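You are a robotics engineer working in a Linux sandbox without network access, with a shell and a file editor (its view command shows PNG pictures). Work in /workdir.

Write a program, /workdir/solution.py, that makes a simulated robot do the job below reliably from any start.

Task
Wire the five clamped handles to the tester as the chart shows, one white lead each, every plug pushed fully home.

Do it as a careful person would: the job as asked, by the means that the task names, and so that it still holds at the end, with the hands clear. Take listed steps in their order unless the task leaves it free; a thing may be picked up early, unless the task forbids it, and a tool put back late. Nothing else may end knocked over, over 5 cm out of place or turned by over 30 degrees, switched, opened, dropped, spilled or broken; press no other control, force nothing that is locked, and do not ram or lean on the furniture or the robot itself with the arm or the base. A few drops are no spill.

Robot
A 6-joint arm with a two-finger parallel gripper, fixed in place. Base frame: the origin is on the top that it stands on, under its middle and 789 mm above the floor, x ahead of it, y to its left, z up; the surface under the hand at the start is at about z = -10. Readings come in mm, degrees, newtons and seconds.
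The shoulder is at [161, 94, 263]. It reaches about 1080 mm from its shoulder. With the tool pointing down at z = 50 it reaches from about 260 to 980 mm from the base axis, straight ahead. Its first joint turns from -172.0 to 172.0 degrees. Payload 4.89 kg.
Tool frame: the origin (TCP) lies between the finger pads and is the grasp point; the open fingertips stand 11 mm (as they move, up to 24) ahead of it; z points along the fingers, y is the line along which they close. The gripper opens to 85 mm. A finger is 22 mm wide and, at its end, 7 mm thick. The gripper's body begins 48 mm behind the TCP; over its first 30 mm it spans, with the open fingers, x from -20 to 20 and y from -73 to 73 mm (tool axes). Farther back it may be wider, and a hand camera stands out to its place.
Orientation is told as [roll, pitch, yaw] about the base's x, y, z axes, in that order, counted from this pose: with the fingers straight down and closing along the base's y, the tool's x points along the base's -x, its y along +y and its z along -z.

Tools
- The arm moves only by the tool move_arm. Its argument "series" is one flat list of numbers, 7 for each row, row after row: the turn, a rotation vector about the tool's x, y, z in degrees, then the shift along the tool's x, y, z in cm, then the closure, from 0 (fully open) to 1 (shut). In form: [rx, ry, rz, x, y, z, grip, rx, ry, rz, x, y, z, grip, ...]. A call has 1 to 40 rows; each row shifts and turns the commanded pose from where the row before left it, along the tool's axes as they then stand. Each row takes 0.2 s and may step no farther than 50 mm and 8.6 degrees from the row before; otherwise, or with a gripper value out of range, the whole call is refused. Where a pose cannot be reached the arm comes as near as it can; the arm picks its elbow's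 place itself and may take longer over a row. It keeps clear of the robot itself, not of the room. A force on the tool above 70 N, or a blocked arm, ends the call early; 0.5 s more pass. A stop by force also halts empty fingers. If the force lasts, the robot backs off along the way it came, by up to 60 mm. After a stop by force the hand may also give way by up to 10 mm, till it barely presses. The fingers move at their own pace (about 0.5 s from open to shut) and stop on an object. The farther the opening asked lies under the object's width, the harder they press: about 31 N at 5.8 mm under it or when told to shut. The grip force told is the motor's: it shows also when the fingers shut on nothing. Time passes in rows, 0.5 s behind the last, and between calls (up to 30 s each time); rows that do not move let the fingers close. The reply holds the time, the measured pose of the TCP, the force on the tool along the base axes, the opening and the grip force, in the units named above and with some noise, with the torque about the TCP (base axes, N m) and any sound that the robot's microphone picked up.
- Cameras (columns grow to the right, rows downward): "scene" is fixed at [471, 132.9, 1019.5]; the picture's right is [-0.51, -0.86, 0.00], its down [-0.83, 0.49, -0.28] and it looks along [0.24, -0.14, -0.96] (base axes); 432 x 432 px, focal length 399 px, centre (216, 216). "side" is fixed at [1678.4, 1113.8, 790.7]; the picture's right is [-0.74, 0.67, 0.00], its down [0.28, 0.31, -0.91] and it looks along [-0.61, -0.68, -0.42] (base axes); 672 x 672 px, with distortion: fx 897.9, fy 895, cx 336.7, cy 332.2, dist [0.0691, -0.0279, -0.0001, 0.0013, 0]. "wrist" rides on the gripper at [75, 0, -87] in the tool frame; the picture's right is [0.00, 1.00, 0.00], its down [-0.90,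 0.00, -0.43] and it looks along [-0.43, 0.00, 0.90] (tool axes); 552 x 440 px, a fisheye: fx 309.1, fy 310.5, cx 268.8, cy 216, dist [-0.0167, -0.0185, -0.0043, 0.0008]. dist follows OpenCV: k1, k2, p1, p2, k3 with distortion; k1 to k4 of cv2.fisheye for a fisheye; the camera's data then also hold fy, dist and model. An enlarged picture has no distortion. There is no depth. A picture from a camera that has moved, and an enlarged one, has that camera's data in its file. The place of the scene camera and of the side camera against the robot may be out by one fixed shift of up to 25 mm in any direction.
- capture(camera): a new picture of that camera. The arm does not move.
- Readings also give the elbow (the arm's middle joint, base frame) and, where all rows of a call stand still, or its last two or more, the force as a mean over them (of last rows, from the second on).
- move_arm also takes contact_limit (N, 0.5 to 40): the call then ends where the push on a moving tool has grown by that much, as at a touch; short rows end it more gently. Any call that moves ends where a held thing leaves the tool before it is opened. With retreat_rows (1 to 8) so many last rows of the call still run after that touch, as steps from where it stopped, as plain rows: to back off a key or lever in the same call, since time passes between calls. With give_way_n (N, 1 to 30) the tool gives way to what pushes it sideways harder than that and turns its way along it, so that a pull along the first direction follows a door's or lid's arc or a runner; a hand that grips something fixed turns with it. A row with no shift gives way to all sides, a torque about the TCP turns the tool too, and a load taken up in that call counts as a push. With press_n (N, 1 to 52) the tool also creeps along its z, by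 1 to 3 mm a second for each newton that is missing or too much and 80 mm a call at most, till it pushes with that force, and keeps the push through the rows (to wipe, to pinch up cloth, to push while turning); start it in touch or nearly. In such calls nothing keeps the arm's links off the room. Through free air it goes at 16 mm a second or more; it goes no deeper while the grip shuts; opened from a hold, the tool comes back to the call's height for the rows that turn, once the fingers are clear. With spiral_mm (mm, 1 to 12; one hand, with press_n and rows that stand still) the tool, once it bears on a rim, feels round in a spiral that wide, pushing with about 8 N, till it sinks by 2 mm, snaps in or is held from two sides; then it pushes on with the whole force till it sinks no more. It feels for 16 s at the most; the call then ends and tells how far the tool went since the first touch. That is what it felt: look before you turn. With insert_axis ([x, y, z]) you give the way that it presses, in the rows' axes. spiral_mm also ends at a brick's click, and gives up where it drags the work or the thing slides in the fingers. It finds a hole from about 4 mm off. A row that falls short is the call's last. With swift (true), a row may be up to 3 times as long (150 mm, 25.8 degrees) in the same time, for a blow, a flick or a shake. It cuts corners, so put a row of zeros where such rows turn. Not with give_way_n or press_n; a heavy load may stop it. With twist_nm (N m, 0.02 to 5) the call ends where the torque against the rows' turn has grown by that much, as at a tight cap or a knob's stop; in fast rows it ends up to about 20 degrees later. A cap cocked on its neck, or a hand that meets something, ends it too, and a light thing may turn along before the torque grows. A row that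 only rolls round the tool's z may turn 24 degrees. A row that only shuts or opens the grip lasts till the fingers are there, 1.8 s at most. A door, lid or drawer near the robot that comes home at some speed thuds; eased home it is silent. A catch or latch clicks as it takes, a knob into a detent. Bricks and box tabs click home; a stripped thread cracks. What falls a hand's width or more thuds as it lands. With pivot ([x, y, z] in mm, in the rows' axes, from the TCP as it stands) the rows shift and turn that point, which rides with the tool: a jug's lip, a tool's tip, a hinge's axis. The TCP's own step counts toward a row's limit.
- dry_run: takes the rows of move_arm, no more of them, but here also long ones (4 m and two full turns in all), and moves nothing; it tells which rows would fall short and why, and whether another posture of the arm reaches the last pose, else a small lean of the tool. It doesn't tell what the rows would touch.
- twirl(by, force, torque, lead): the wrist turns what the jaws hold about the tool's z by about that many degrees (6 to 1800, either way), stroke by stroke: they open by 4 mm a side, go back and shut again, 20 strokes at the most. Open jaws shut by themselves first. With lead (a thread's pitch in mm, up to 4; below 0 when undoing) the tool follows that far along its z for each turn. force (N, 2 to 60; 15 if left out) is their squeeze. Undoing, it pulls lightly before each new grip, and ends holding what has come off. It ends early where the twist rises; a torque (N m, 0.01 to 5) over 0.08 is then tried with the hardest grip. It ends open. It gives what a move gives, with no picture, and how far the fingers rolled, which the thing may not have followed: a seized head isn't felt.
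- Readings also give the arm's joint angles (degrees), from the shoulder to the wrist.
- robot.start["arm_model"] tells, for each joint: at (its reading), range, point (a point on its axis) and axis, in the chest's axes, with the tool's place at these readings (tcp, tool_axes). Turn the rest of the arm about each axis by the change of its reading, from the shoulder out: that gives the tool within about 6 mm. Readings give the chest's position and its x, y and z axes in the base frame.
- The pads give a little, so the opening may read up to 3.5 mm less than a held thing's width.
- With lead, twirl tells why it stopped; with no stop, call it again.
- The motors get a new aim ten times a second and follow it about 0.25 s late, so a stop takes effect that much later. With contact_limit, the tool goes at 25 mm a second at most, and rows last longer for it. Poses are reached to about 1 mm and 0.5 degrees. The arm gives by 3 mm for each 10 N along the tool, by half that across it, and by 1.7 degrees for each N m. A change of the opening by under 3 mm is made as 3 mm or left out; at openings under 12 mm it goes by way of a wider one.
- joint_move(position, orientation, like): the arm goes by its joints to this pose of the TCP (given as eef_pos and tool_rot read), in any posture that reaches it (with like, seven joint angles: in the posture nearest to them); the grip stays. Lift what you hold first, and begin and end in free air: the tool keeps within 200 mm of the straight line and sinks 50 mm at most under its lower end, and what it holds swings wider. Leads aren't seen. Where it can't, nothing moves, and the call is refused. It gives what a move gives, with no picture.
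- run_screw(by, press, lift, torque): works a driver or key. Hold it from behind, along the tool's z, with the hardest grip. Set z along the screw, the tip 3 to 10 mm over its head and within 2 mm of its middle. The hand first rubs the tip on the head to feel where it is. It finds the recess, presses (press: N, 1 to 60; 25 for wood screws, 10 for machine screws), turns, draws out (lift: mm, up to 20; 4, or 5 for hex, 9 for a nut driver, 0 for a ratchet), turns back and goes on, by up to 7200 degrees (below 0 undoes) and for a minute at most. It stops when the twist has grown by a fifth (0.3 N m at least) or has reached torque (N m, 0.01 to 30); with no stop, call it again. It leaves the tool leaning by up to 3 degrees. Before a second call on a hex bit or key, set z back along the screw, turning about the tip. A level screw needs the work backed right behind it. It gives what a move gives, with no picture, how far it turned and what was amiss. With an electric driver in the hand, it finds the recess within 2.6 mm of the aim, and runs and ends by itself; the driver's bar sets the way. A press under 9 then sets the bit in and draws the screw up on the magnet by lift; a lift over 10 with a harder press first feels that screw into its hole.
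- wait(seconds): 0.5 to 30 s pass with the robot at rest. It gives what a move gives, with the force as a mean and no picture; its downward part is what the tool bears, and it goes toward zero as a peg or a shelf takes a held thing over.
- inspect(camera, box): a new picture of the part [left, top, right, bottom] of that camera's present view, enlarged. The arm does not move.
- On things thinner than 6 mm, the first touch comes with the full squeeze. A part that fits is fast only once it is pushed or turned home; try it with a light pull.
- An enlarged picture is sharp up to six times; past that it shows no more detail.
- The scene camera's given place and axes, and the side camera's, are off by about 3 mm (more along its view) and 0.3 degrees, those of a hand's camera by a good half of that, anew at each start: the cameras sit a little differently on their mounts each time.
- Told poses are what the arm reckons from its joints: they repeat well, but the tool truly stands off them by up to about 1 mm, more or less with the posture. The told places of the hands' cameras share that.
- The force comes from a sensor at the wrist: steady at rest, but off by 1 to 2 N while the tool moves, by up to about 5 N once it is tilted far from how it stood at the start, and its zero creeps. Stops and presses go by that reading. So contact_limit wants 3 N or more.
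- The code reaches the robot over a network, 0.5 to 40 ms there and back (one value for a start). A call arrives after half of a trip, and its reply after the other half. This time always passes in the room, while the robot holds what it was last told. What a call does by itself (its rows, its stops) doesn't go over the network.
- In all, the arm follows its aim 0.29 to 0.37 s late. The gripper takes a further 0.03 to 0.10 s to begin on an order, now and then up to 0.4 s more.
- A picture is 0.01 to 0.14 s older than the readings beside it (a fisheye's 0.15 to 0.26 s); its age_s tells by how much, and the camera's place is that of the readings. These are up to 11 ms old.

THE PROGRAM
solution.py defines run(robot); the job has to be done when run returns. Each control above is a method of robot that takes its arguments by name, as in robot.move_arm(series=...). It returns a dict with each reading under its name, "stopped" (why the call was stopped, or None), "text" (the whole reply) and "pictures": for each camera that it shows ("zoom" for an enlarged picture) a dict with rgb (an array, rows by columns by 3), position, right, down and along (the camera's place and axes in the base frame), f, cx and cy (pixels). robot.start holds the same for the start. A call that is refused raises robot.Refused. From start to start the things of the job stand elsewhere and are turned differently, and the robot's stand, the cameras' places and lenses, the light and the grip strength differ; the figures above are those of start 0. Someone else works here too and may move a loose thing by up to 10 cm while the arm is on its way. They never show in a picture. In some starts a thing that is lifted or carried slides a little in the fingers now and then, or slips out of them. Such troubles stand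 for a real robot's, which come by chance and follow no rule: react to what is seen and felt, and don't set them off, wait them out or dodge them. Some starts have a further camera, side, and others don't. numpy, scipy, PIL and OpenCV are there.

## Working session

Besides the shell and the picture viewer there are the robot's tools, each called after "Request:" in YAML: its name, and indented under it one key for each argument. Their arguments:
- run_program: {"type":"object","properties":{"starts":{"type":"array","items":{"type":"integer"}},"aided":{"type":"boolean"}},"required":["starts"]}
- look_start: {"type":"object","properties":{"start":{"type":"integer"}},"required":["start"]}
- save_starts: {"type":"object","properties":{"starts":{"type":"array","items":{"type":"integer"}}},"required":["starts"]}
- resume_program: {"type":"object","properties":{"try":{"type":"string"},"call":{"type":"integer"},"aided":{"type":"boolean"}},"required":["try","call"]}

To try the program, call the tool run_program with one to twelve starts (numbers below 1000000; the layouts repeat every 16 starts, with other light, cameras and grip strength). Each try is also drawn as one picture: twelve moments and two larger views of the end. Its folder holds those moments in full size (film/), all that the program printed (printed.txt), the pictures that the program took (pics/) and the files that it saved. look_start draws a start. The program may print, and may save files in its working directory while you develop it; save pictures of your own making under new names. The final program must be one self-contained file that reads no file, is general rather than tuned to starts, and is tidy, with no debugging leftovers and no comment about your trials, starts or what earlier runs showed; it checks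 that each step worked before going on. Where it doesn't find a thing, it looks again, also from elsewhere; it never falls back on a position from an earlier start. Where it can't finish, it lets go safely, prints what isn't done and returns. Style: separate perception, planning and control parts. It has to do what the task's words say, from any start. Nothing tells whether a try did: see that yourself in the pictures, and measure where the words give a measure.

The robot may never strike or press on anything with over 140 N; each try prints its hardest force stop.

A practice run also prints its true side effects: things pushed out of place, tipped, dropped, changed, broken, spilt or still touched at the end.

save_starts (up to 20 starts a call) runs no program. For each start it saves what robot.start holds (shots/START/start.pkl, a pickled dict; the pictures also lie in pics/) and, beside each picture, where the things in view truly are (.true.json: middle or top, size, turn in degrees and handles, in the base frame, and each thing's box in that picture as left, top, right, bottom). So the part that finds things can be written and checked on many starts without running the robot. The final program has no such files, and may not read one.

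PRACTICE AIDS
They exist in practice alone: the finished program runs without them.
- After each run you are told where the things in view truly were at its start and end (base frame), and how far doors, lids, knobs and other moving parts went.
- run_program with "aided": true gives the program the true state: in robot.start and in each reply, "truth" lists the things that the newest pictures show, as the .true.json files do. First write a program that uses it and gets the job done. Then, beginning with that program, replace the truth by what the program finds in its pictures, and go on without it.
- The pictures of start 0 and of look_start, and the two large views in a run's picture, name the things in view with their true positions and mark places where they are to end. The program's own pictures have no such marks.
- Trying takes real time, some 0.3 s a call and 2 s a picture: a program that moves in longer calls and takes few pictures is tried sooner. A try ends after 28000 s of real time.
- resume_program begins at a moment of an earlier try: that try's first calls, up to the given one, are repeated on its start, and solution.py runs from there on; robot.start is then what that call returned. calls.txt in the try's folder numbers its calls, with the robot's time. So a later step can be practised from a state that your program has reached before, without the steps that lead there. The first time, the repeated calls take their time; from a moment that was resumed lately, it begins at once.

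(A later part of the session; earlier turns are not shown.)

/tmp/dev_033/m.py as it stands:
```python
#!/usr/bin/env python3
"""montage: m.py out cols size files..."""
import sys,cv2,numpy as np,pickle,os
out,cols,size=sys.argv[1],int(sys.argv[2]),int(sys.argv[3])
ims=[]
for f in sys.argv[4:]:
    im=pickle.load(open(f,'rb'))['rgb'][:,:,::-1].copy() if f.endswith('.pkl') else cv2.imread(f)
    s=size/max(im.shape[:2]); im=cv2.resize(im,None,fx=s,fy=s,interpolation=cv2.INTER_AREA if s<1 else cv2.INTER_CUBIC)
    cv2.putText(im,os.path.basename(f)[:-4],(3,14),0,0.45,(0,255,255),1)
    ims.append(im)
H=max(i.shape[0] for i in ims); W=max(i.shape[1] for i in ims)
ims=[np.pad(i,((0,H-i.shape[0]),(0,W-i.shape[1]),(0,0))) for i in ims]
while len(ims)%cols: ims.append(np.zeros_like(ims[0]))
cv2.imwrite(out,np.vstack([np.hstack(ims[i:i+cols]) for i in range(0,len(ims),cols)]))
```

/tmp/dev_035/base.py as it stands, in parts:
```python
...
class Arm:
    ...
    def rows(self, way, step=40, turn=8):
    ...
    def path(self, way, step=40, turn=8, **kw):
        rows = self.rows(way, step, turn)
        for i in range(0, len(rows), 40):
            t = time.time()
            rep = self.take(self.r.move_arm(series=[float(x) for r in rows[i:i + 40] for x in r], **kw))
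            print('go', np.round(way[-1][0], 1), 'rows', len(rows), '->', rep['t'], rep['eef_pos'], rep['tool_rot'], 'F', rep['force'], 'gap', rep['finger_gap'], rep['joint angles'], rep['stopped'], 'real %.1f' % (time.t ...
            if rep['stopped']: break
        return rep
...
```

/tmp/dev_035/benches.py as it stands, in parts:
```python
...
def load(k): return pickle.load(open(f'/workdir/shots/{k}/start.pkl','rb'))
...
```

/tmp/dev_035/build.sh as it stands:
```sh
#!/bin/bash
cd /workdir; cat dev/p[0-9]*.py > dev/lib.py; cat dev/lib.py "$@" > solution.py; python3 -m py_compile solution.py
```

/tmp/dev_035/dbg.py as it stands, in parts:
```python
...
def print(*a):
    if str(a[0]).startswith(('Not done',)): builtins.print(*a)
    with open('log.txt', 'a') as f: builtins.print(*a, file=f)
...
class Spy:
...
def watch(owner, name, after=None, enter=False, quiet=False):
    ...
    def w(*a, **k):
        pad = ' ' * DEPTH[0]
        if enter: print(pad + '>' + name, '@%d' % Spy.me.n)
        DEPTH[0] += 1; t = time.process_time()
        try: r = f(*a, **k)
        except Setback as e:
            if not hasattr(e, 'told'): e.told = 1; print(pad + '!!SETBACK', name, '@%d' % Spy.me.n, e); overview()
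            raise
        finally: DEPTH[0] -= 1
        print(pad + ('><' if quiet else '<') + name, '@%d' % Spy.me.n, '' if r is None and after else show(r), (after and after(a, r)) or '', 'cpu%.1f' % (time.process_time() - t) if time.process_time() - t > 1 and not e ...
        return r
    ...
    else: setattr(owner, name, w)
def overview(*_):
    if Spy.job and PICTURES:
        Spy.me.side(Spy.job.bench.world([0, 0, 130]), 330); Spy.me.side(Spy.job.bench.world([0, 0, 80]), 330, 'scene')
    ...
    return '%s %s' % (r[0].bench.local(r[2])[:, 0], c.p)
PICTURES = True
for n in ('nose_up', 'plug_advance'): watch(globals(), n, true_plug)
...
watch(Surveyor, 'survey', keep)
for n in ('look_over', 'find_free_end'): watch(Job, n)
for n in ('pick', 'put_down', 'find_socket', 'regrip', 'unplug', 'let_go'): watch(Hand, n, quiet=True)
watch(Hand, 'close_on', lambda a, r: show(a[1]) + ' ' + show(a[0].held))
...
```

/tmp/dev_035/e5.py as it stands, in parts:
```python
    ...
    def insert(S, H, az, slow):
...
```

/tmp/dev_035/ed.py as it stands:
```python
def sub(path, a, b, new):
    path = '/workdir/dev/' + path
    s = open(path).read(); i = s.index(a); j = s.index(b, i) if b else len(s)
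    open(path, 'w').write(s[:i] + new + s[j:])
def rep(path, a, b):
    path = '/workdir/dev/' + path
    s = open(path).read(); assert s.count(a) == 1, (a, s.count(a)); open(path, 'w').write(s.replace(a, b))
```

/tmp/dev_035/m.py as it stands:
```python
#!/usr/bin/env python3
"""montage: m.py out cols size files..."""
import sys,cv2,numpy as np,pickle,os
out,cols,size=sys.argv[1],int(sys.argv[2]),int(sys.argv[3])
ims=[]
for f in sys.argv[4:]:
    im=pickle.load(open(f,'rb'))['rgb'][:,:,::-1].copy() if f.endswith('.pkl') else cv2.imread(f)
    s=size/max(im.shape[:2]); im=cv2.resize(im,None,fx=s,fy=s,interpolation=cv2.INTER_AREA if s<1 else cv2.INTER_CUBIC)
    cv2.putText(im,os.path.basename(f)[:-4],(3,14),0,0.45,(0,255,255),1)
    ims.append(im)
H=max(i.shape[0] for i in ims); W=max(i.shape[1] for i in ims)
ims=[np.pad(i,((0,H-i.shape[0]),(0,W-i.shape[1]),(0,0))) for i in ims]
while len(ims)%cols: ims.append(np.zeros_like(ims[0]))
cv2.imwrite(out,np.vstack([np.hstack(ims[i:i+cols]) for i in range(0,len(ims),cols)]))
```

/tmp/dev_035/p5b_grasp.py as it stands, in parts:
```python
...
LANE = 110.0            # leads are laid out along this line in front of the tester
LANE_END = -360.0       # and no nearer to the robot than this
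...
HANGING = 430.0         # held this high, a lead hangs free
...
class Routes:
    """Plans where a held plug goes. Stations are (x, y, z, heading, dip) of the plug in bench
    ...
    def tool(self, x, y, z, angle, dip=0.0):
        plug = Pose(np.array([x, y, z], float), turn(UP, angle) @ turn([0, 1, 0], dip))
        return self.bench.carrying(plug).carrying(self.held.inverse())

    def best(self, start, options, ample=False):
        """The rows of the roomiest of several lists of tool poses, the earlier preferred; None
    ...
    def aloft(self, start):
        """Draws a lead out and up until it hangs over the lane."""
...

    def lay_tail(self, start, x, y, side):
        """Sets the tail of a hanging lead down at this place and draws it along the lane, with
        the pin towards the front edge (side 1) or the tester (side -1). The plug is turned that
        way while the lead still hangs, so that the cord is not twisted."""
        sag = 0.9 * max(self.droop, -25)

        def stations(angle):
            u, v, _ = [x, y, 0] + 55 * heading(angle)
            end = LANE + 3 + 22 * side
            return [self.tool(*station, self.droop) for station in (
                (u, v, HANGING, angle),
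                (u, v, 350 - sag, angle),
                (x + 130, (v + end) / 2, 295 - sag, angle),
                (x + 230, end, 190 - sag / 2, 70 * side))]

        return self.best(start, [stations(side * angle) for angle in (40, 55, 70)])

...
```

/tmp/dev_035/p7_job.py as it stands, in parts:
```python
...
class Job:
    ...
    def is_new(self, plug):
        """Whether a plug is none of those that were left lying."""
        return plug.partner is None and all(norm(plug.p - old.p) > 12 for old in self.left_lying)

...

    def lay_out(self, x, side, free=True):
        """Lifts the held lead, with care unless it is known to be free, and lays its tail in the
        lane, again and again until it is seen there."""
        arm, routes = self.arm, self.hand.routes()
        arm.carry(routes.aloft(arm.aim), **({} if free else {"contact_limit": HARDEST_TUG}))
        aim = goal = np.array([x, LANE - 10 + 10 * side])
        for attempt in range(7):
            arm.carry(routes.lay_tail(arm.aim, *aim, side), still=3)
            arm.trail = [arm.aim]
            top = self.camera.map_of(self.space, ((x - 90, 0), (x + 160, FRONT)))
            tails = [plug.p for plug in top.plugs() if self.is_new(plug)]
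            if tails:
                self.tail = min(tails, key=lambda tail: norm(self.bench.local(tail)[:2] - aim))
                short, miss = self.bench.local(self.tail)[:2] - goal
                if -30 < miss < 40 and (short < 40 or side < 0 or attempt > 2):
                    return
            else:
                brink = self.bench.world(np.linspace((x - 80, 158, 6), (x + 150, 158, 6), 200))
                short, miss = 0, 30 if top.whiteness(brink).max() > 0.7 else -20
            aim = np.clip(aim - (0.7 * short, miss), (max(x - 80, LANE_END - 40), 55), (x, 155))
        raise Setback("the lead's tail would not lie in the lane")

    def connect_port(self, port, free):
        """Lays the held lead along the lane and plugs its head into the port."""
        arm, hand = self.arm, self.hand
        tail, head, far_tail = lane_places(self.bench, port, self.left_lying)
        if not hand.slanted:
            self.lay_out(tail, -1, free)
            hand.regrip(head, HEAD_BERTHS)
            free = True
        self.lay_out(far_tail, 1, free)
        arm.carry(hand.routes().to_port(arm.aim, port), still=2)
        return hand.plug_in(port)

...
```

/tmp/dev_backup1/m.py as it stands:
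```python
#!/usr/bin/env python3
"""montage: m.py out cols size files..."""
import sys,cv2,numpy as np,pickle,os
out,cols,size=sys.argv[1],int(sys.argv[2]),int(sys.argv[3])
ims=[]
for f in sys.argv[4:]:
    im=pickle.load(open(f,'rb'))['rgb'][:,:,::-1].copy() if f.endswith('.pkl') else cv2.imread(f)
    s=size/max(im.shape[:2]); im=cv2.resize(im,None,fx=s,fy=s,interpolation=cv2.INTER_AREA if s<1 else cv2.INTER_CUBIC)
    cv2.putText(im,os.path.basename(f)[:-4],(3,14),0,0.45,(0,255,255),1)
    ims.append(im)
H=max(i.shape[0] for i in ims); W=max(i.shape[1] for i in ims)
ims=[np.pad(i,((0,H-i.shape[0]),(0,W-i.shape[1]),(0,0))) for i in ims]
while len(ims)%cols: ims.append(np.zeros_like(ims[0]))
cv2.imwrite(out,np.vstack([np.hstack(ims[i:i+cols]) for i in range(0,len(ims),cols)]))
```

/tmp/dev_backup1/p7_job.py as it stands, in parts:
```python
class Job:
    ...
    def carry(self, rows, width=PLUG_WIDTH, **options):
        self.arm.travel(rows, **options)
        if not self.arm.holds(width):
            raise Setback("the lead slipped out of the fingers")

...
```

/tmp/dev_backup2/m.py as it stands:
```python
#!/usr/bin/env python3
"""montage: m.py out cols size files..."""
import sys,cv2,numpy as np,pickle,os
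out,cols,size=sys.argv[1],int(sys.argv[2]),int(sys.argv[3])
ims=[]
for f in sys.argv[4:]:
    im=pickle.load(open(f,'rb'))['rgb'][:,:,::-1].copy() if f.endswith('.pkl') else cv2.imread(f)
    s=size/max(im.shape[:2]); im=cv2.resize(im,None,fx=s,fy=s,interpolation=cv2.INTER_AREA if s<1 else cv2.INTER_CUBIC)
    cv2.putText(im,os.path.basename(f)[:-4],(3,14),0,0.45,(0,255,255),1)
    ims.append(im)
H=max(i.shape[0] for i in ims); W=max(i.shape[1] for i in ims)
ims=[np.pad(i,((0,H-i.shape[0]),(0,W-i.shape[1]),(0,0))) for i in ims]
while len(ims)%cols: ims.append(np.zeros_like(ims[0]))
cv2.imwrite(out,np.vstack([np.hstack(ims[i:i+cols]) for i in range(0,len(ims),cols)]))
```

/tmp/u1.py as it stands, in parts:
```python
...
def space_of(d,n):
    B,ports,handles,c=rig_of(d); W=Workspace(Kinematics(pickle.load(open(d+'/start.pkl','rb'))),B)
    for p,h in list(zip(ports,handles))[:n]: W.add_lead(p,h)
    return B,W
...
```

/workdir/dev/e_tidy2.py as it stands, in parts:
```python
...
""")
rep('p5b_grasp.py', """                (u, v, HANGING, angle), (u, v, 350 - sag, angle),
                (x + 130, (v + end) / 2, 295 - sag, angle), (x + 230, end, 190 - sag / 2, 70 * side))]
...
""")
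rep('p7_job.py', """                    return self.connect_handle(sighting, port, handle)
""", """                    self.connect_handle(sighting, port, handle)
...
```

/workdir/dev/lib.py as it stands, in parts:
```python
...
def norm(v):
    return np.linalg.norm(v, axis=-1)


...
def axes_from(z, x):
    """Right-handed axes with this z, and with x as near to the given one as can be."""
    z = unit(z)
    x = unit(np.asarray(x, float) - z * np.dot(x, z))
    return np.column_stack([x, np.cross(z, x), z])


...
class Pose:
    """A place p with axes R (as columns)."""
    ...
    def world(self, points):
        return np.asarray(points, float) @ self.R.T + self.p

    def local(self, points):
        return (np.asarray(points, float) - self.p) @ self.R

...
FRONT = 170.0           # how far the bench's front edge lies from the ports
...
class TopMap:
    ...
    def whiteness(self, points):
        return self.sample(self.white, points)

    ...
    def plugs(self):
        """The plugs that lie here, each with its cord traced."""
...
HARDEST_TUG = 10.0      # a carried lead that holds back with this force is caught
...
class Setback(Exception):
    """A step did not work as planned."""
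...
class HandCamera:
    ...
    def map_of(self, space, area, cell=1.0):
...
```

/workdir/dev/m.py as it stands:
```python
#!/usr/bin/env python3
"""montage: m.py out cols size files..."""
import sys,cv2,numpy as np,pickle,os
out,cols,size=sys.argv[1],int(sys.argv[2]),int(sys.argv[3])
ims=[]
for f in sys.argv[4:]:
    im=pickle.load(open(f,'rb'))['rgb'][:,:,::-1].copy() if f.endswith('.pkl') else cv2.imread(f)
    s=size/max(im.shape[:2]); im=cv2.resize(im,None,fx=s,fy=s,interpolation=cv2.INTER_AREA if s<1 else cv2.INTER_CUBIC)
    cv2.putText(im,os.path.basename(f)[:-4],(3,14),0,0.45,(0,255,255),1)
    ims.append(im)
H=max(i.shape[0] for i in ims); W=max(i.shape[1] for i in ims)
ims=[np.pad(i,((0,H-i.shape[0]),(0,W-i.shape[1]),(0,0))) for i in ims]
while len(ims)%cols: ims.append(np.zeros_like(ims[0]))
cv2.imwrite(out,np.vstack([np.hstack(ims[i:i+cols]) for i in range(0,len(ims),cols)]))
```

View /workdir/v/a.png

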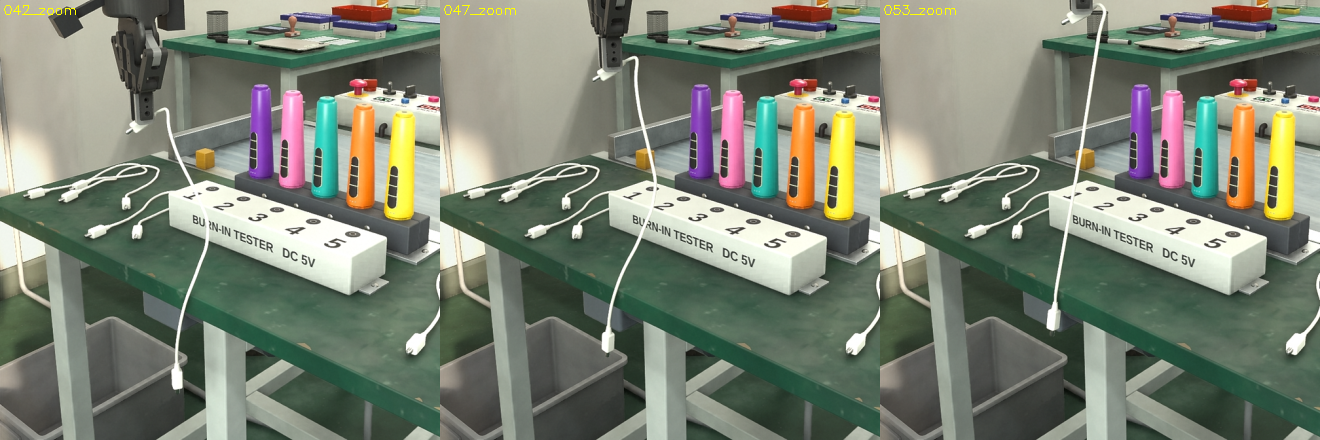

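```bash
cd /workdir && cat > /tmp/lay.py <<'EOF'
import sys,glob,json,os
for run in sys.argv[1:]:
    out=[];last=None;groups=[]
    for f in sorted(glob.glob(run+'/pics/*_zoom.json'),key=lambda f:int(os.path.basename(f).split('_')[0])):
        j=json.load(open(f)); n=int(os.path.basename(f).split('_')[0])
        lay=255<j['position'][2]<330 and abs(j['along'][2]+0.902)<0.01 and n>20
        if lay:
            if last: groups[-1].append(n)
            else: groups.append([n])
        last=lay
    print(run[-6:],' '.join('%d:%d'%(g[0],len(g)) if len(g)>1 else '.' for g in groups))
EOF
python3 /tmp/lay.py runs/035_* runs/038_*
```

```text
tart72 . . . . . . . 332:2 . 424:2
tart73 . . . 174:7 . . . . 406:2
tart78 . . . 222:7 . . . .
tart79 37:3 116:3 . . . 292:2 .
tart80 . . . . . . . . .
tart81 . 88:2 . . . . . 398:2 . .
tart82 . . . 182:2 . . . . 429:3 463:6
tart83 37:3 117:4 . . 303:2 . .
tart84 . . . . . . . . .
tart85 . . 109:2 . . 292:2 316:2 . . . .
tart86 . . . . . . . . . .
tart87 . . . . . . . . 415:2
art100 . . . . . . . . .
tart88 . . . . 229:2 253:2 . 345:2 . .
tart89 . . . . . . . . 405:2
tart90 36:2 . . . . . . . .
tart91 . . . . . . 297:2 . .
tart92 . . . . . . .
tart93 . . . 184:2 266:3 . . . .
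tart94 . . . 214:2 . . . .
tart95 36:3 124:2 . . . . .
tart96 . 63:2 . . . . . 538:2 .
tart97 . 90:2 . . . . . . . .
tart98 . . . . . 318:2 . 400:2 . . 544:3 578:7 . 636:2 667:4
```

```bash
cd /workdir && f(){ ls runs/$1/pics/*_zoom.png | awk -F/ -v a=$2 '{n=$NF+0; if(n>=a) print n, $0}' | sort -n | head -$3 | cut -d' ' -f2; }; python3 dev/m.py v/a.png 7 230 $(f 035_start73 174 7) $(f 035_start78 222 7) $(f 035_start82 463 7) $(f 038_start98 578 7) $(f 035_start83 37 3) $(f 035_start83 117 4)
```

```text
(no output)
```

View /workdir/v/a.png

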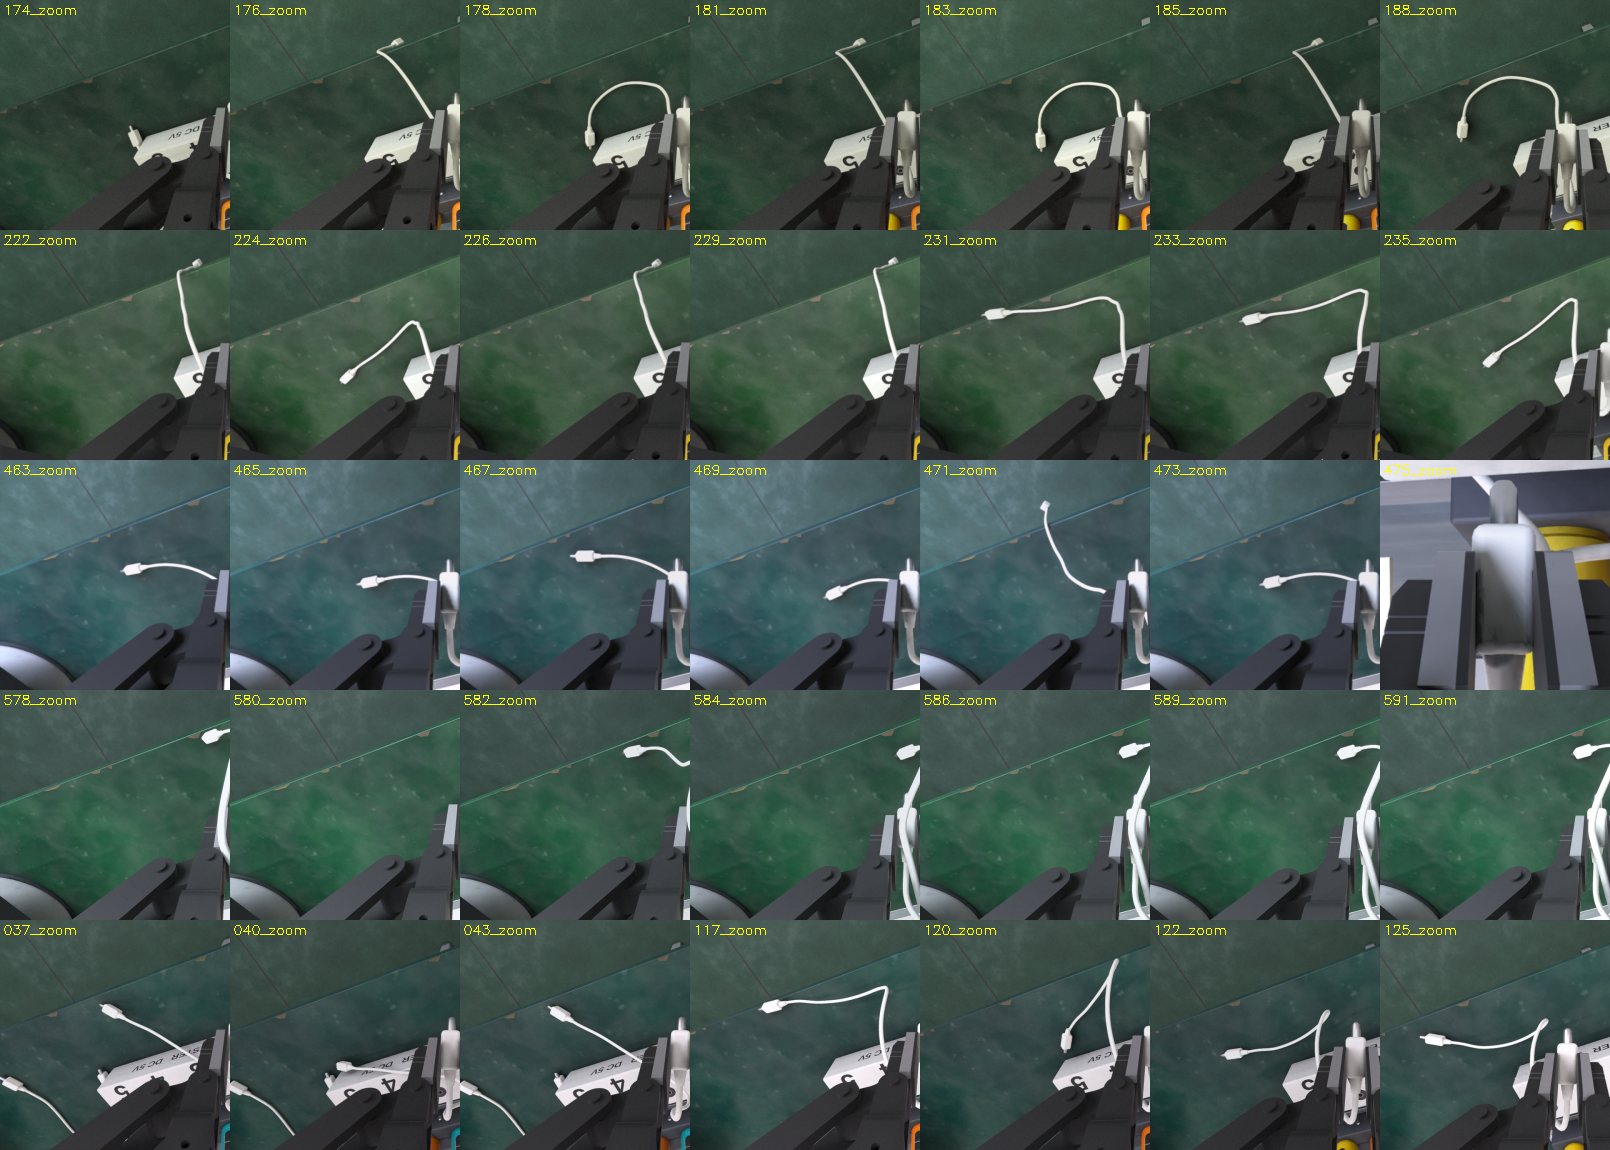

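```bash
cd /workdir && cat > /tmp/seq.py <<'EOF'
import sys,itertools
for run in sys.argv[1:]:
    c=[l.split() for l in open(run+'/calls.txt')]
    print(run[-6:],' '.join('%s:%d'%(g[0][0],len(g)) for g in (list(g) for k,g in itertools.groupby(c,key=lambda x:x[3]) if k=='move_arm') if len(g)>17))
EOF
python3 /tmp/seq.py runs/035_* runs/038_*
```

```text
tart72 386:26
tart73 
tart78 119:27 321:18
tart79 
tart80 
tart81 107:18 194:26 475:18
tart82 80:25
tart83 147:25
tart84 
tart85 309:25
tart86 
tart87 
art100 83:19 121:18 154:30 221:19 308:24 401:41
tart88 165:18
tart89 166:28
tart90 34:22 160:29 234:18 267:19 354:19 442:26
tart91 
tart92 216:18 359:19
tart93 161:19
tart94 
tart95 36:20 107:23 305:21
tart96 55:31 117:33 169:44 228:34 299:26 340:34 410:34 459:18 516:32 563:29
tart97 
tart98 
```

```bash
cd /workdir && cat > dev/e_tmp.py <<'EOF'
from ed import *
rep('p5b_grasp.py', """    def lay_tail(self, start, x, y, side):
""", """    def past_edge(self, start):
        \"\"\"Lifts a lead out in front of the bench, where a dangling tail cannot hook under it.\"\"\"
        x = np.clip(self.bench.local(start.p)[0] - 60, -240, 100)
        return self.best(start, [
            [Pose(self.bench.world([x, FRONT + out, z]), start.R) for z in (260, HANGING + 20)]
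            for out in (90, 60, 30)])

    def lay_tail(self, start, x, y, side):
""")
sub('p7_job.py', "    def lay_out(self", "    def connect_port(", '''    def tail_miss(self, goal, aim):
        """How far the tail that was just laid lies from its goal, along the lane and across it.
        For a tail that is not seen, that is a guess from whether its cord crosses the edge."""
        x = goal[0]
        top = self.camera.map_of(self.space, ((x - 90, 0), (x + 160, FRONT)))
        self.tail = min((plug.p for plug in top.plugs() if self.is_new(plug)),
                        key=lambda tail: norm(self.bench.local(tail)[:2] - aim), default=None)
        if self.tail is not None:
            return self.bench.local(self.tail)[:2] - goal
        brink = self.bench.world(np.linspace((x - 80, 158, 6), (x + 150, 158, 6), 200))
        return np.array([0, 45 if top.whiteness(brink).max() > 0.7 else -25])

    def lay_out(self, x, side, free=True):
        """Lifts the held lead, with care unless it is known to be free, and lays its tail in the
        lane, again and again until it is seen there."""
        arm, routes = self.arm, self.hand.routes()
        arm.carry(routes.aloft(arm.aim), **({} if free else {"contact_limit": HARDEST_TUG}))
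        aim = goal = np.array([x, LANE - 10 + 10 * side])
        for attempt in range(8):
            arm.carry(routes.lay_tail(arm.aim, *aim, side), still=3)
            arm.trail = [arm.aim]
            short, out = miss = self.tail_miss(goal, aim)
            if self.tail is None or out > 40:
                arm.carry(routes.past_edge(arm.aim), contact_limit=HARDEST_TUG)
            elif out > -30 - 8 * attempt and (short < 40 or side < 0 or attempt > 2):
                return
            aim = np.clip(aim - 0.7 * miss, (max(x - 80, LANE_END - 40), 55), (x, 150))
        raise Setback("the lead's tail would not lie in the lane")

''')
EOF
cd dev && python3 e_tmp.py && cd .. && dev/build.sh && python3 - <<'EOF'
import sys; sys.path.insert(0,'/tmp')
from u1 import *
import glob
held = Pose(np.array([2., 0, 21.7]), axes_from([0.7, 0, -0.7], [0.7, 0, 0.7]))
flat = Pose(np.array([2., 0, 21.7]), axes_from([0., 0, -1], [1, 0, 0]))
flip = Pose(np.array([2., 0, 21.7]), axes_from([0., 0, -1], [-1, 0, 0]))
import collections; C=collections.Counter()
for d in sorted(glob.glob('/workdir/runs/033_*'))+sorted(glob.glob('/workdir/runs/032_*')):
    B,W=space_of(d,4)
    for h in (held,flat,flip):
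        R=Routes(W,h)
        for x in (-400,-360,-250,-100):
            for side in (1,-1):
                if side>0 and h is not held: continue
                st=R.tool(x+230,113+22*side,190,70*side,R.droop); rows=R.past_edge(st)
                nxt=rows and R.lay_tail(rows[-1],x,80,side)
                C[(x,side,rows and round(B.local(rows[-1].p)[1]),bool(nxt),bool(R.lay_tail(st,x,80,side)))]+=1
print(C)
EOF
```

```text
Counter({(-400, -1, 260, True, True): 60, (-360, -1, 260, True, True): 60, (-250, -1, 260, True, True): 60, (-100, -1, 260, True, True): 60, (-400, 1, 260, True, True): 20, (-360, 1, 260, True, True): 20, (-250, 1, 260, True, True): 20, (-100, 1, 260, True, True): 20})
```

```bash
cd /workdir && cat > dev/e_tmp.py <<'EOF'
from ed import *
sub('p5b_grasp.py', "    def past_edge(", "    def lay_tail(", '''    def round_edge(self, start):
        """Lifts a lead out in front of the bench, where a dangling tail cannot hook under the
        edge, and brings it back over the lane."""
        x = np.clip(self.bench.local(start.p)[0] - 60, -240, 100)
        return self.best(start, [
            [Pose(self.bench.world([x, y, z]), start.R)
             for y, z in ((out, 260), (out, HANGING + 20), (LANE, HANGING + 20))]
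            for out in (FRONT + 90, FRONT + 60, FRONT + 30)])

''')
rep('p7_job.py', """                arm.carry(routes.past_edge(arm.aim), contact_limit=HARDEST_TUG)
""", """                arm.carry(routes.round_edge(arm.aim), contact_limit=HARDEST_TUG)
                arm.trail = [arm.aim]
""")
rep('dbg.py', "for n in ('look_over', 'find_free_end'): watch(Job, n)", "for n in ('look_over', 'find_free_end'): watch(Job, n)\nwatch(Job, 'tail_miss', lambda a, r: 'aim %s %s' % (a[2], 'UNSEEN' if a[0].tail is None else ''))")
rep('dbg.py', "PICTURES = True", "PICTURES = False")
rep('dbg.py', "print(pad + '!!SETBACK', name, '@%d' % Spy.me.n, e); overview()", "print(pad + '!!SETBACK', name, '@%d' % Spy.me.n, e); overview(force=True)")
rep('dbg.py', """def overview(*_):
    if Spy.job and PICTURES:""", """def overview(*_, force=False):
    if Spy.job and (PICTURES or force):""")
EOF
cd dev && python3 e_tmp.py && cd .. && dev/build.sh dev/dbg.py
```

```text
(no output)
```

Request:
run_program:
  starts: [93,73,78,99,101,102,103,104]

```text
start 93: the program ran to its end; ended at 1127 s after 539 calls; force stops 0; side effects: none; picture: runs/040_start93/film.png
truly, at the start (base frame, mm): white lead middle [1036.0, -190.0, -2.0]; white plug middle [1057.0, -59.0, 0.0], turned 168.0 degrees; white plug middle [1028.0, -121.0, 1.0], turned -180.0 degrees; white lead middle [986.0, -190.0, -1.0]; white plug middle [1003.0, -79.0, 1.0], turned 179.0 degrees; white plug middle [911.0, -107.0, 0.0], turned -135.0 degrees; white lead middle [870.0, -124.0, -3.0]; white plug middle [867.0, -9.0, 0.0], turned 179.0 degrees; white plug middle [821.0, -39.0, 0.0], turned -141.0 degrees; white lead middle [463.0, -96.0, 4.0]; white plug middle [520.0, 20.0,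 1.0], turned -166.0 degrees; white plug middle [451.0, -38.0, 0.0], turned 137.0 degrees; white lead middle [403.0, -115.0, -3.0]; white plug middle [395.0, 7.0, 0.0], turned -179.0 degrees; white plug middle [360.0, -36.0, 0.0], turned -144.0 degrees; finished handle number eleven power button middle [143.0, -361.0, 32.0], slid to -0.0 (shut 0.0, open 1.0)
truly, at the end (base frame, mm): white lead middle [602.0, -155.0, 148.0]; white plug middle [530.0, -108.0, 56.0], turned -17.0 degrees; white plug middle [637.0, -223.0, 187.0], turned -7.0 degrees; white lead middle [511.0, -152.0, 140.0]; white plug middle [590.0, -115.0, 56.0], turned -16.0 degrees; white plug middle [518.0, -209.0, 187.0], turned -166.0 degrees; white lead middle [666.0, -186.0, 175.0]; white plug middle [756.0, -238.0, 187.0], turned -96.0 degrees; white plug middle [649.0, -122.0, 56.0], turned 164.0 degrees; white lead middle [673.0, -173.0, 142.0]; white plug middle [768.0, -137.0, 56.0], turned 164.0 degrees; white plug middle [697.0, -231.0, 187.0], turned 32.0 degrees; white lead middle [612.0, -152.0, 123.0]; white plug middle [578.0, -216.0, 187.0], turned -6.0 degrees; white plug middle [709.0, -130.0, 56.0], turned 163.0 degrees
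truly, parts that move: finished handle number eleven power button slides from 0 (shut) to 1 (open) mm: -0 at the start, -0 to -0 on the way, -0 at the end; finished handle number eleven plus button slides from 0 (shut) to 1 (open) mm: -0 at the start, -0 to -0 on the way, -0 at the end; finished handle number eleven minus button slides from 0 (shut) to 1 (open) mm: -0 at the start, -0 to -0 on the way, -0 at the end

start 73: the program ran to its end; ended at 1228 s after 581 calls; force stops 0; side effects: none; picture: runs/040_start73/film.png
truly, at the start (base frame, mm): white lead middle [1040.0, 53.0, -2.0]; white plug middle [1063.0, 165.0, 2.0], turned 173.0 degrees; white plug middle [1007.0, 152.0, 2.0], turned -171.0 degrees; white lead middle [940.0, 6.0, -2.0]; white plug middle [991.0, 101.0, 2.0], turned 162.0 degrees; white plug middle [953.0, 113.0, 2.0], turned 162.0 degrees; white lead middle [924.0, 79.0, -1.0]; white plug middle [904.0, 185.0, 2.0], turned -159.0 degrees; white plug middle [867.0, 171.0, 2.0], turned -159.0 degrees; white lead middle [457.0, -23.0, -1.0]; white plug middle [462.0, 72.0, 2.0], turned -161.0 degrees; white plug middle [437.0, 90.0, 2.0], turned 178.0 degrees; white lead middle [419.0, 31.0, -2.0]; white plug middle [391.0, 135.0, 2.0], turned -154.0 degrees; white plug middle [355.0, 118.0, 2.0], turned -154.0 degrees
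truly, at the end (base frame, mm): white lead middle [592.0, 22.0, 161.0]; white plug middle [675.0, -35.0, 189.0], turned -179.0 degrees; white plug middle [553.0, 63.0, 58.0], turned 82.0 degrees; white lead middle [573.0, 46.0, 124.0]; white plug middle [613.0, 65.0, 60.0], turned 171.0 degrees; white plug middle [555.0, -39.0, 189.0], turned 121.0 degrees; white lead middle [613.0, 170.0, 19.0]; white plug middle [579.0, 254.0, -124.0], turned -92.0 degrees; white plug middle [672.0, 67.0, 58.0], turned 170.0 degrees; white lead middle [632.0, 27.0, 135.0]; white plug middle [615.0, -37.0, 189.0], turned 2.0 degrees; white plug middle [733.0, 68.0, 58.0], turned -98.0 degrees; white lead middle [758.0, 41.0, 173.0]; white plug middle [735.0, -34.0, 189.0], turned 100.0 degrees; white plug middle [793.0, 70.0, 58.0], turned 171.0 degrees
Not done: a plug was heard to come out again.

start 78: the program ran to its end; ended at 1117 s after 499 calls; force stops 0; side effects: none; picture: runs/040_start78/film.png
truly, at the start (base frame, mm): white lead middle [661.0, -788.0, -3.0]; white plug middle [745.0, -725.0, 0.0], turned 127.0 degrees; white plug middle [724.0, -700.0, 0.0], turned 144.0 degrees; white lead middle [525.0, -762.0, -4.0]; white plug middle [654.0, -728.0, 0.0], turned 91.0 degrees; white plug middle [580.0, -729.0, 0.0], turned 100.0 degrees; white lead middle [574.0, -609.0, -3.0]; white plug middle [675.0, -552.0, 0.0], turned 142.0 degrees; white plug middle [581.0, -488.0, 0.0], turned 168.0 degrees; white lead middle [228.0, -355.0, -4.0]; white plug middle [284.0, -312.0, 0.0], turned 161.0 degrees; white plug middle [275.0, -246.0, 0.0], turned -179.0 degrees; white lead middle [160.0, -174.0, -3.0]; white plug middle [243.0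, -242.0, 0.0], turned 57.0 degrees; white plug middle [278.0, -166.0, 0.0], turned 89.0 degrees; finished handle number eleven minus button middle [-139.0, -383.0, 27.0], slid to -0.0 (shut 0.0, open 1.0)
truly, at the end (base frame, mm): white lead middle [337.0, -446.0, 170.0]; white plug middle [338.0, -556.0, 187.0], turned 134.0 degrees; white plug middle [331.0, -399.0, 56.0], turned 123.0 degrees; white lead middle [348.0, -427.0, 154.0]; white plug middle [372.0, -443.0, 57.0], turned -146.0 degrees; white plug middle [256.0, -468.0, 187.0], turned 153.0 degrees; white lead middle [456.0, -611.0, 162.0]; white plug middle [379.0, -600.0, 187.0], turned 43.0 degrees; white plug middle [494.0, -575.0, 56.0], turned 123.0 degrees; white lead middle [402.0, -529.0, 179.0]; white plug middle [420.0, -644.0, 187.0], turned -137.0 degrees; white plug middle [413.0, -487.0, 56.0], turned 125.0 degrees; white lead middle [372.0, -474.0, 149.0]; white plug middle [297.0, -512.0, 187.0], turned 43.0 degrees; white plug middle [453.0, -531.0, 56.0], turned 122.0 degrees
truly, parts that move: finished handle number eleven minus button slides from 0 (shut) to 1 (open) mm: -0 at the start, -0 to -0 on the way, -0 at the end; finished handle number eleven power button slides from 0 (shut) to 1 (open) mm: -0 at the start, -0 to -0 on the way, -0 at the end; finished handle number eleven plus button slides from 0 (shut) to 1 (open) mm: -0 at the start, -0 to -0 on the way, -0 at the end

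start 99: the program ran to its end; ended at 1691 s after 734 calls; force stops 0; side effects: none; picture: runs/040_start99/film.png
truly, at the start (base frame, mm): white lead middle [694.0, -779.0, -1.0]; white plug middle [782.0, -725.0, 2.0], turned 104.0 degrees; white plug middle [759.0, -697.0, 2.0], turned 145.0 degrees; white lead middle [647.0, -723.0, -1.0]; white plug middle [698.0, -638.0, 2.0], turned 157.0 degrees; white plug middle [692.0, -620.0, 2.0], turned 148.0 degrees; white lead middle [650.0, -567.0, 2.0]; white plug middle [740.0, -514.0, 5.0], turned 82.0 degrees; white plug middle [691.0, -513.0, 2.0], turned 66.0 degrees; white lead middle [265.0, -415.0, 2.0]; white plug middle [338.0, -323.0, 2.0], turned 177.0 degrees; white plug middle [268.0, -315.0, 2.0], turned 171.0 degrees; white lead middle [271.0, -274.0, -1.0]; white plug middle [308.0, -185.0, 2.0], turned 180.0 degrees; white plug middle [298.0, -163.0, 2.0], turned 164.0 degrees; finished handle number eleven minus button middle [-91.0, -420.0, 30.0], slid to -0.0 (shut 0.0, open 1.0)
truly, at the end (base frame, mm): white lead middle [391.0, -454.0, 163.0]; white plug middle [400.0, -549.0, 189.0], turned 138.0 degrees; white plug middle [378.0, -393.0, 59.0], turned 37.0 degrees; white lead middle [336.0, -411.0, 145.0]; white plug middle [310.0, -468.0, 189.0], turned -22.0 degrees; white plug middle [423.0, -432.0, 59.0], turned 128.0 degrees; white lead middle [476.0, -530.0, 171.0]; white plug middle [468.0, -473.0, 59.0], turned 128.0 degrees; white plug middle [489.0, -628.0, 189.0], turned 138.0 degrees; white lead middle [417.0, -474.0, 132.0]; white plug middle [355.0, -508.0, 189.0], turned -41.0 degrees; white plug middle [512.0, -513.0, 58.0], turned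 128.0 degrees; white lead middle [480.0, -569.0, 121.0]; white plug middle [557.0, -553.0, 58.0], turned -52.0 degrees; white plug middle [444.0, -589.0, 189.0], turned -132.0 degrees
truly, parts that move: finished handle number eleven minus button slides from 0 (shut) to 1 (open) mm: -0 at the start, -0 to -0 on the way, -0 at the end; finished handle number eleven power button slides from 0 (shut) to 1 (open) mm: -0 at the start, -0 to -0 on the way, -0 at the end; finished handle number eleven plus button slides from 0 (shut) to 1 (open) mm: -0 at the start, -0 to -0 on the way, -0 at the end

start 101: the program ran to its end; ended at 1130 s after 544 calls; force stops 0; side effects: none; picture: runs/040_start101/film.png
truly, at the start (base frame, mm): white lead middle [1059.0, -141.0, -7.0]; white plug middle [1076.0, -37.0, -3.0], turned 163.0 degrees; white plug middle [1045.0, -36.0, -3.0], turned -173.0 degrees; white lead middle [970.0, -193.0, -7.0]; white plug middle [1012.0, -133.0, -3.0], turned 169.0 degrees; white plug middle [983.0, -74.0, -3.0], turned -171.0 degrees; white lead middle [864.0, -15.0, -6.0]; white plug middle [809.0, 61.0, -3.0], turned -157.0 degrees; white plug middle [776.0, 43.0, -2.0], turned -168.0 degrees; white lead middle [428.0, -133.0, -6.0]; white plug middle [447.0, -43.0, -3.0], turned -169.0 degrees; white plug middle [489.0, -54.0, -3.0], turned 149.0 degrees; white lead middle [319.0, -159.0, -7.0]; white plug middle [376.0, -85.0, -3.0], turned 144.0 degrees; white plug middle [318.0, -36.0, -3.0], turned 149.0 degrees
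truly, at the end (base frame, mm): white lead middle [596.0, -135.0, 145.0]; white plug middle [665.0, -189.0, 184.0], turned 176.0 degrees; white plug middle [553.0, -80.0, 53.0], turned 166.0 degrees; white lead middle [542.0, -141.0, 116.0]; white plug middle [546.0, -182.0, 184.0], turned -73.0 degrees; white plug middle [612.0, -84.0, 53.0], turned 166.0 degrees; white lead middle [755.0, -179.0, 138.0]; white plug middle [792.0, -97.0, 53.0], turned 166.0 degrees; white plug middle [725.0, -193.0, 184.0], turned -3.0 degrees; white lead middle [732.0, -156.0, 131.0]; white plug middle [672.0, -88.0, 53.0], turned -14.0 degrees; white plug middle [785.0, -198.0, 184.0], turned -93.0 degrees; white lead middle [659.0, -148.0, 122.0]; white plug middle [605.0, -186.0, 184.0], turned 155.0 degrees; white plug middle [732.0, -92.0, 53.0], turned 167.0 degrees

start 102: the program ran to its end; ended at 942 s after 412 calls; force stops 0; side effects: none; picture: runs/040_start102/film.png
truly, at the start (base frame, mm): white lead middle [676.0, -761.0, -7.0]; white plug middle [770.0, -737.0, -3.0], turned 145.0 degrees; white plug middle [734.0, -649.0, -3.0], turned 118.0 degrees; white lead middle [565.0, -801.0, -7.0]; white plug middle [608.0, -753.0, -3.0], turned 169.0 degrees; white plug middle [607.0, -718.0, -3.0], turned 153.0 degrees; white lead middle [584.0, -587.0, -6.0]; white plug middle [682.0, -548.0, -3.0], turned 95.0 degrees; white plug middle [656.0, -520.0, -3.0], turned 95.0 degrees; white lead middle [188.0, -387.0, -7.0]; white plug middle [279.0, -371.0, -3.0], turned 143.0 degrees; white plug middle [276.0, -302.0, -3.0], turned 114.0 degrees; white lead middle [144.0, -204.0, -7.0]; white plug middle [221.0, -265.0, -3.0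], turned 108.0 degrees; white plug middle [267.0, -158.0, -3.0], turned 88.0 degrees
truly, at the end (base frame, mm): white lead middle [377.0, -491.0, 150.0]; white plug middle [353.0, -560.0, 184.0], turned 42.0 degrees; white plug middle [343.0, -403.0, 53.0], turned 123.0 degrees; white lead middle [298.0, -410.0, 142.0]; white plug middle [270.0, -473.0, 184.0], turned -26.0 degrees; white plug middle [385.0, -446.0, 53.0], turned 123.0 degrees; white lead middle [426.0, -577.0, 137.0]; white plug middle [436.0, -646.0, 184.0], turned 43.0 degrees; white plug middle [426.0, -489.0, 52.0], turned 143.0 degrees; white lead middle [361.0, -487.0, 142.0]; white plug middle [311.0, -516.0, 184.0], turned 133.0 degrees; white plug middle [468.0, -533.0, 53.0], turned 124.0 degrees; white lead middle [427.0, -546.0, 140.0]; white plug middle [394.0, -603.0, 184.0], turned -44.0 degrees; white plug middle [509.0, -576.0, 53.0], turned 124.0 degrees

start 103: the program ran to its end; ended at 1061 s after 481 calls; force stops 1, the hardest at 70 N; side effects: none; picture: runs/040_start103/film.png
truly, at the start (base frame, mm): white lead middle [1060.0, -9.0, -6.0]; white plug middle [1061.0, 93.0, -3.0], turned -155.0 degrees; white plug middle [1041.0, 82.0, -4.0], turned -165.0 degrees; white lead middle [970.0, 78.0, -7.0]; white plug middle [1031.0, 176.0, -4.0], turned 169.0 degrees; white plug middle [981.0, 177.0, -4.0], turned 156.0 degrees; white lead middle [942.0, 104.0, -4.0]; white plug middle [888.0, 200.0, -4.0], turned -127.0 degrees; white plug middle [835.0, 147.0, -4.0], turned -127.0 degrees; white lead middle [373.0, -9.0, -7.0]; white plug middle [450.0, 67.0, -4.0], turned 145.0 degrees; white plug middle [417.0, 90.0, -4.0],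 turned 146.0 degrees; white lead middle [443.0, 90.0, -1.0]; white plug middle [401.0, 192.0, -4.0], turned 164.0 degrees; white plug middle [382.0, 139.0, -4.0], turned -109.0 degrees
truly, at the end (base frame, mm): white lead middle [628.0, 19.0, 146.0]; white plug middle [670.0, -43.0, 183.0], turned -178.0 degrees; white plug middle [546.0, 54.0, 52.0], turned 172.0 degrees; white lead middle [528.0, 8.0, 129.0]; white plug middle [550.0, -48.0, 183.0], turned 107.0 degrees; white plug middle [606.0, 56.0, 52.0], turned 169.0 degrees; white lead middle [691.0, 1.0, 180.0]; white plug middle [790.0, -39.0, 183.0], turned -88.0 degrees; white plug middle [666.0, 58.0, 52.0], turned 173.0 degrees; white lead middle [733.0, 40.0, 148.0]; white plug middle [730.0, -41.0, 183.0], turned 59.0 degrees; white plug middle [786.0, 63.0, 52.0], turned 172.0 degrees; white lead middle [636.0, 19.0, 129.0]; white plug middle [726.0, 61.0, 52.0], turned 81.0 degrees; white plug middle [610.0, -46.0, 183.0], turned -178.0 degrees

start 104: the program ran to its end; ended at 1218 s after 531 calls; force stops 1, the hardest at 92 N; side effects: none; picture: runs/040_start104/film.png
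truly, at the start (base frame, mm): white lead middle [660.0, -800.0, -5.0]; white plug middle [755.0, -749.0, -2.0], turned 129.0 degrees; white plug middle [730.0, -718.0, -2.0], turned 129.0 degrees; white lead middle [562.0, -810.0, -5.0]; white plug middle [657.0, -715.0, -2.0], turned 122.0 degrees; white plug middle [599.0, -778.0, -2.0], turned 131.0 degrees; white lead middle [529.0, -675.0, -5.0]; white plug middle [605.0, -589.0, -2.0], turned 124.0 degrees; white plug middle [603.0, -642.0, -2.0], turned 160.0 degrees; white lead middle [253.0, -375.0, -6.0]; white plug middle [355.0, -302.0, -2.0], turned 144.0 degrees; white plug middle [295.0, -296.0, -2.0], turned 135.0 degrees; white lead middle [156.0, -231.0, -5.0]; white plug middle [274.0, -240.0, -2.0], turned 114.0 degrees; white plug middle [225.0, -141.0, -2.0], turned 88.0 degrees
truly, at the end (base frame, mm): white lead middle [302.0, -474.0, 184.0]; white plug middle [326.0, -586.0, 185.0], turned -49.0 degrees; white plug middle [326.0, -428.0, 54.0], turned 121.0 degrees; white lead middle [283.0, -505.0, 117.0]; white plug middle [365.0, -474.0, 54.0], turned 120.0 degrees; white plug middle [249.0, -494.0, 185.0], turned 14.0 degrees; white lead middle [372.0, -603.0, 148.0]; white plug middle [404.0, -677.0, 185.0], turned -49.0 degrees; white plug middle [404.0, -519.0, 54.0], turned -60.0 degrees; white lead middle [374.0, -498.0, 114.0]; white plug middle [288.0, -540.0, 186.0], turned -53.0 degrees; white plug middle [443.0, -564.0, 55.0], turned 114.0 degrees; white lead middle [410.0, -635.0, 119.0]; white plug middle [366.0, -631.0, 185.0], turned 73.0 degrees; white plug middle [482.0, -610.0, 54.0], turned 31.0 degrees
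```

```bash
cd /workdir; for s in 93 73 78 99 101 102 103 104; do echo == $s; grep -h "SETBACK\|leant\|pop\|thud\|passed its limit\|under the plug" runs/040_start$s/log.txt | grep -v "^Trying again: the arm" | sed 's/  */ /g' | cut -c1-150; done
```

```text
== 93
 !!SETBACK plug_in @108 the plug did not snap home
 !!SETBACK plug_in @188 the plug did not snap home
== 73
 #298 t614.9 r1054 n38 [-52.2 94.5 230.3] F [-0.9 1.3 -0.2] g 12.0 J6 -109.3 heard: pop
Trying again: the cord lies under the plug.
 #348 t744.9 r1361 n3 [-57.2 17.5 88.6] F [-1.8 0.6 2.6] g 12.0 J6 115.7 heard: pop
Trying again: the cord lies under the plug.
 #384 t823.9 r1580 n3 [-57.1 17.4 88.6] F [-2. 0.5 2. ] g 12.0 J6 114.9 heard: pop
Trying again: the cord lies under the plug.
 #418 t894.5 r1764 n3 [-57.5 16.6 86.5] F [-1.6 1.2 1.5] g 12.0 J6 115.4 heard: pop
== 78
Trying again: the cord lies under the plug.
 #297 t683.7 r1163 n3 [-54. 19.5 91.5] F [-0.1 -2.1 0.6] g 16.8 J6 102.2 heard: pop
Trying again: the cord lies under the plug.
 #341 t768.5 r1303 n3 [-56.2 19.7 90.6] F [-0.7 -1.4 1.1] g 16.3 J6 103.1 heard: pop
== 99
Trying again: the cord lies under the plug.
 #85 t144.7 r234 n3 [123.9 19.1 91.2] F [ 0.5 -2.9 3. ] g 11.9 J6 103.7 heard: pop
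Trying again: the cord lies under the plug.
 #122 t238.2 r400 n3 [123.4 20.8 90.4] F [ 0.6 -3.4 3.1] g 11.9 J6 103.3 heard: pop
 #130 t275.1 r475 n27 [ 95.1 136.1 196.3] F [-0.6 0. -0.2] g 11.9 J6 103.9 heard: thud
 #132 t281.2 r489 n27 [ 94.5 135.5 196.2] F [-0.5 0.3 0. ] g 11.9 J6 103.5 heard: thud, thud
 #134 t287.4 r503 n27 [ 95.4 136.4 196.2] F [-0.4 0.3 -0.2] g 11.9 J6 104.2 heard: thud, thud, thud
Trying again: the cord lies under the plug.
 #168 t343.3 r585 n3 [124.4 20.8 91.4] F [ 0.5 -2.8 2.9] g 11.9 J6 103.3 heard: pop
Trying again: the cord lies under the plug.
 #212 t459.0 r791 n3 [123.5 22. 92.6] F [ 0.3 -3.9 2.9] g 11.9 J6 103.0 heard: pop
Trying again: the cord lies under the plug.
 #251 t550.4 r931 n3 [125.7 20.9 93.1] F [ 0.6 -3.6 3. ] g 11.9 J6 104.5 heard: pop
 #257 t581.1 r990 n27 [ 95.3 135.1 196.1] F [-0.4 0.3 -0.4] g 11.9 J6 103.6 heard: thud
 #259 t587.2 r1004 n27 [ 95.3 136. 195.1] F [-0.1 -0.3 -0.1] g 11.9 J6 103.8 heard: thud
 #261 t593.4 r1017 n27 [ 94.2 136.3 196.3] F [-0.7 -0.2 -0.1] g 11.9 J6 103.9 heard: thud, thud
Trying again: the cord lies under the plug.
 #300 t682.2 r1153 n3 [126.1 22.2 93.4] F [ 0.5 -3.3 3.2] g 11.9 J6 103.9 heard: pop
== 101
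== 102
== 103
 #428 t943.3 r1673 n2 [-116.6 18.8 77.6] F [-0.7 1.2 0.9] g 11.9 J6 116.5 heard: snap stopped in row 2: the force on the tool passed its limit at 70 N
== 104
Trying again: the cord lies under the plug.
 #268 t611.8 r1125 n3 [ 3.1 17.5 84.3] F [ 0.3 0.5 -0.2] g 12.0 J6 101.5 heard: pop
 !!SETBACK lay_out @272 the arm stopped: stopped in row 6: the force on the tool changed by as much as was asked; the commanded pose now lies on the r
 #276 t624.2 r1163 n8 [ 33.4 84.1 106. ] F [ -3.9 -16.4 9.1] g 12.0 J6 92.5 stopped in row 7: the force on the tool passed its limit at 92 N (the read
```

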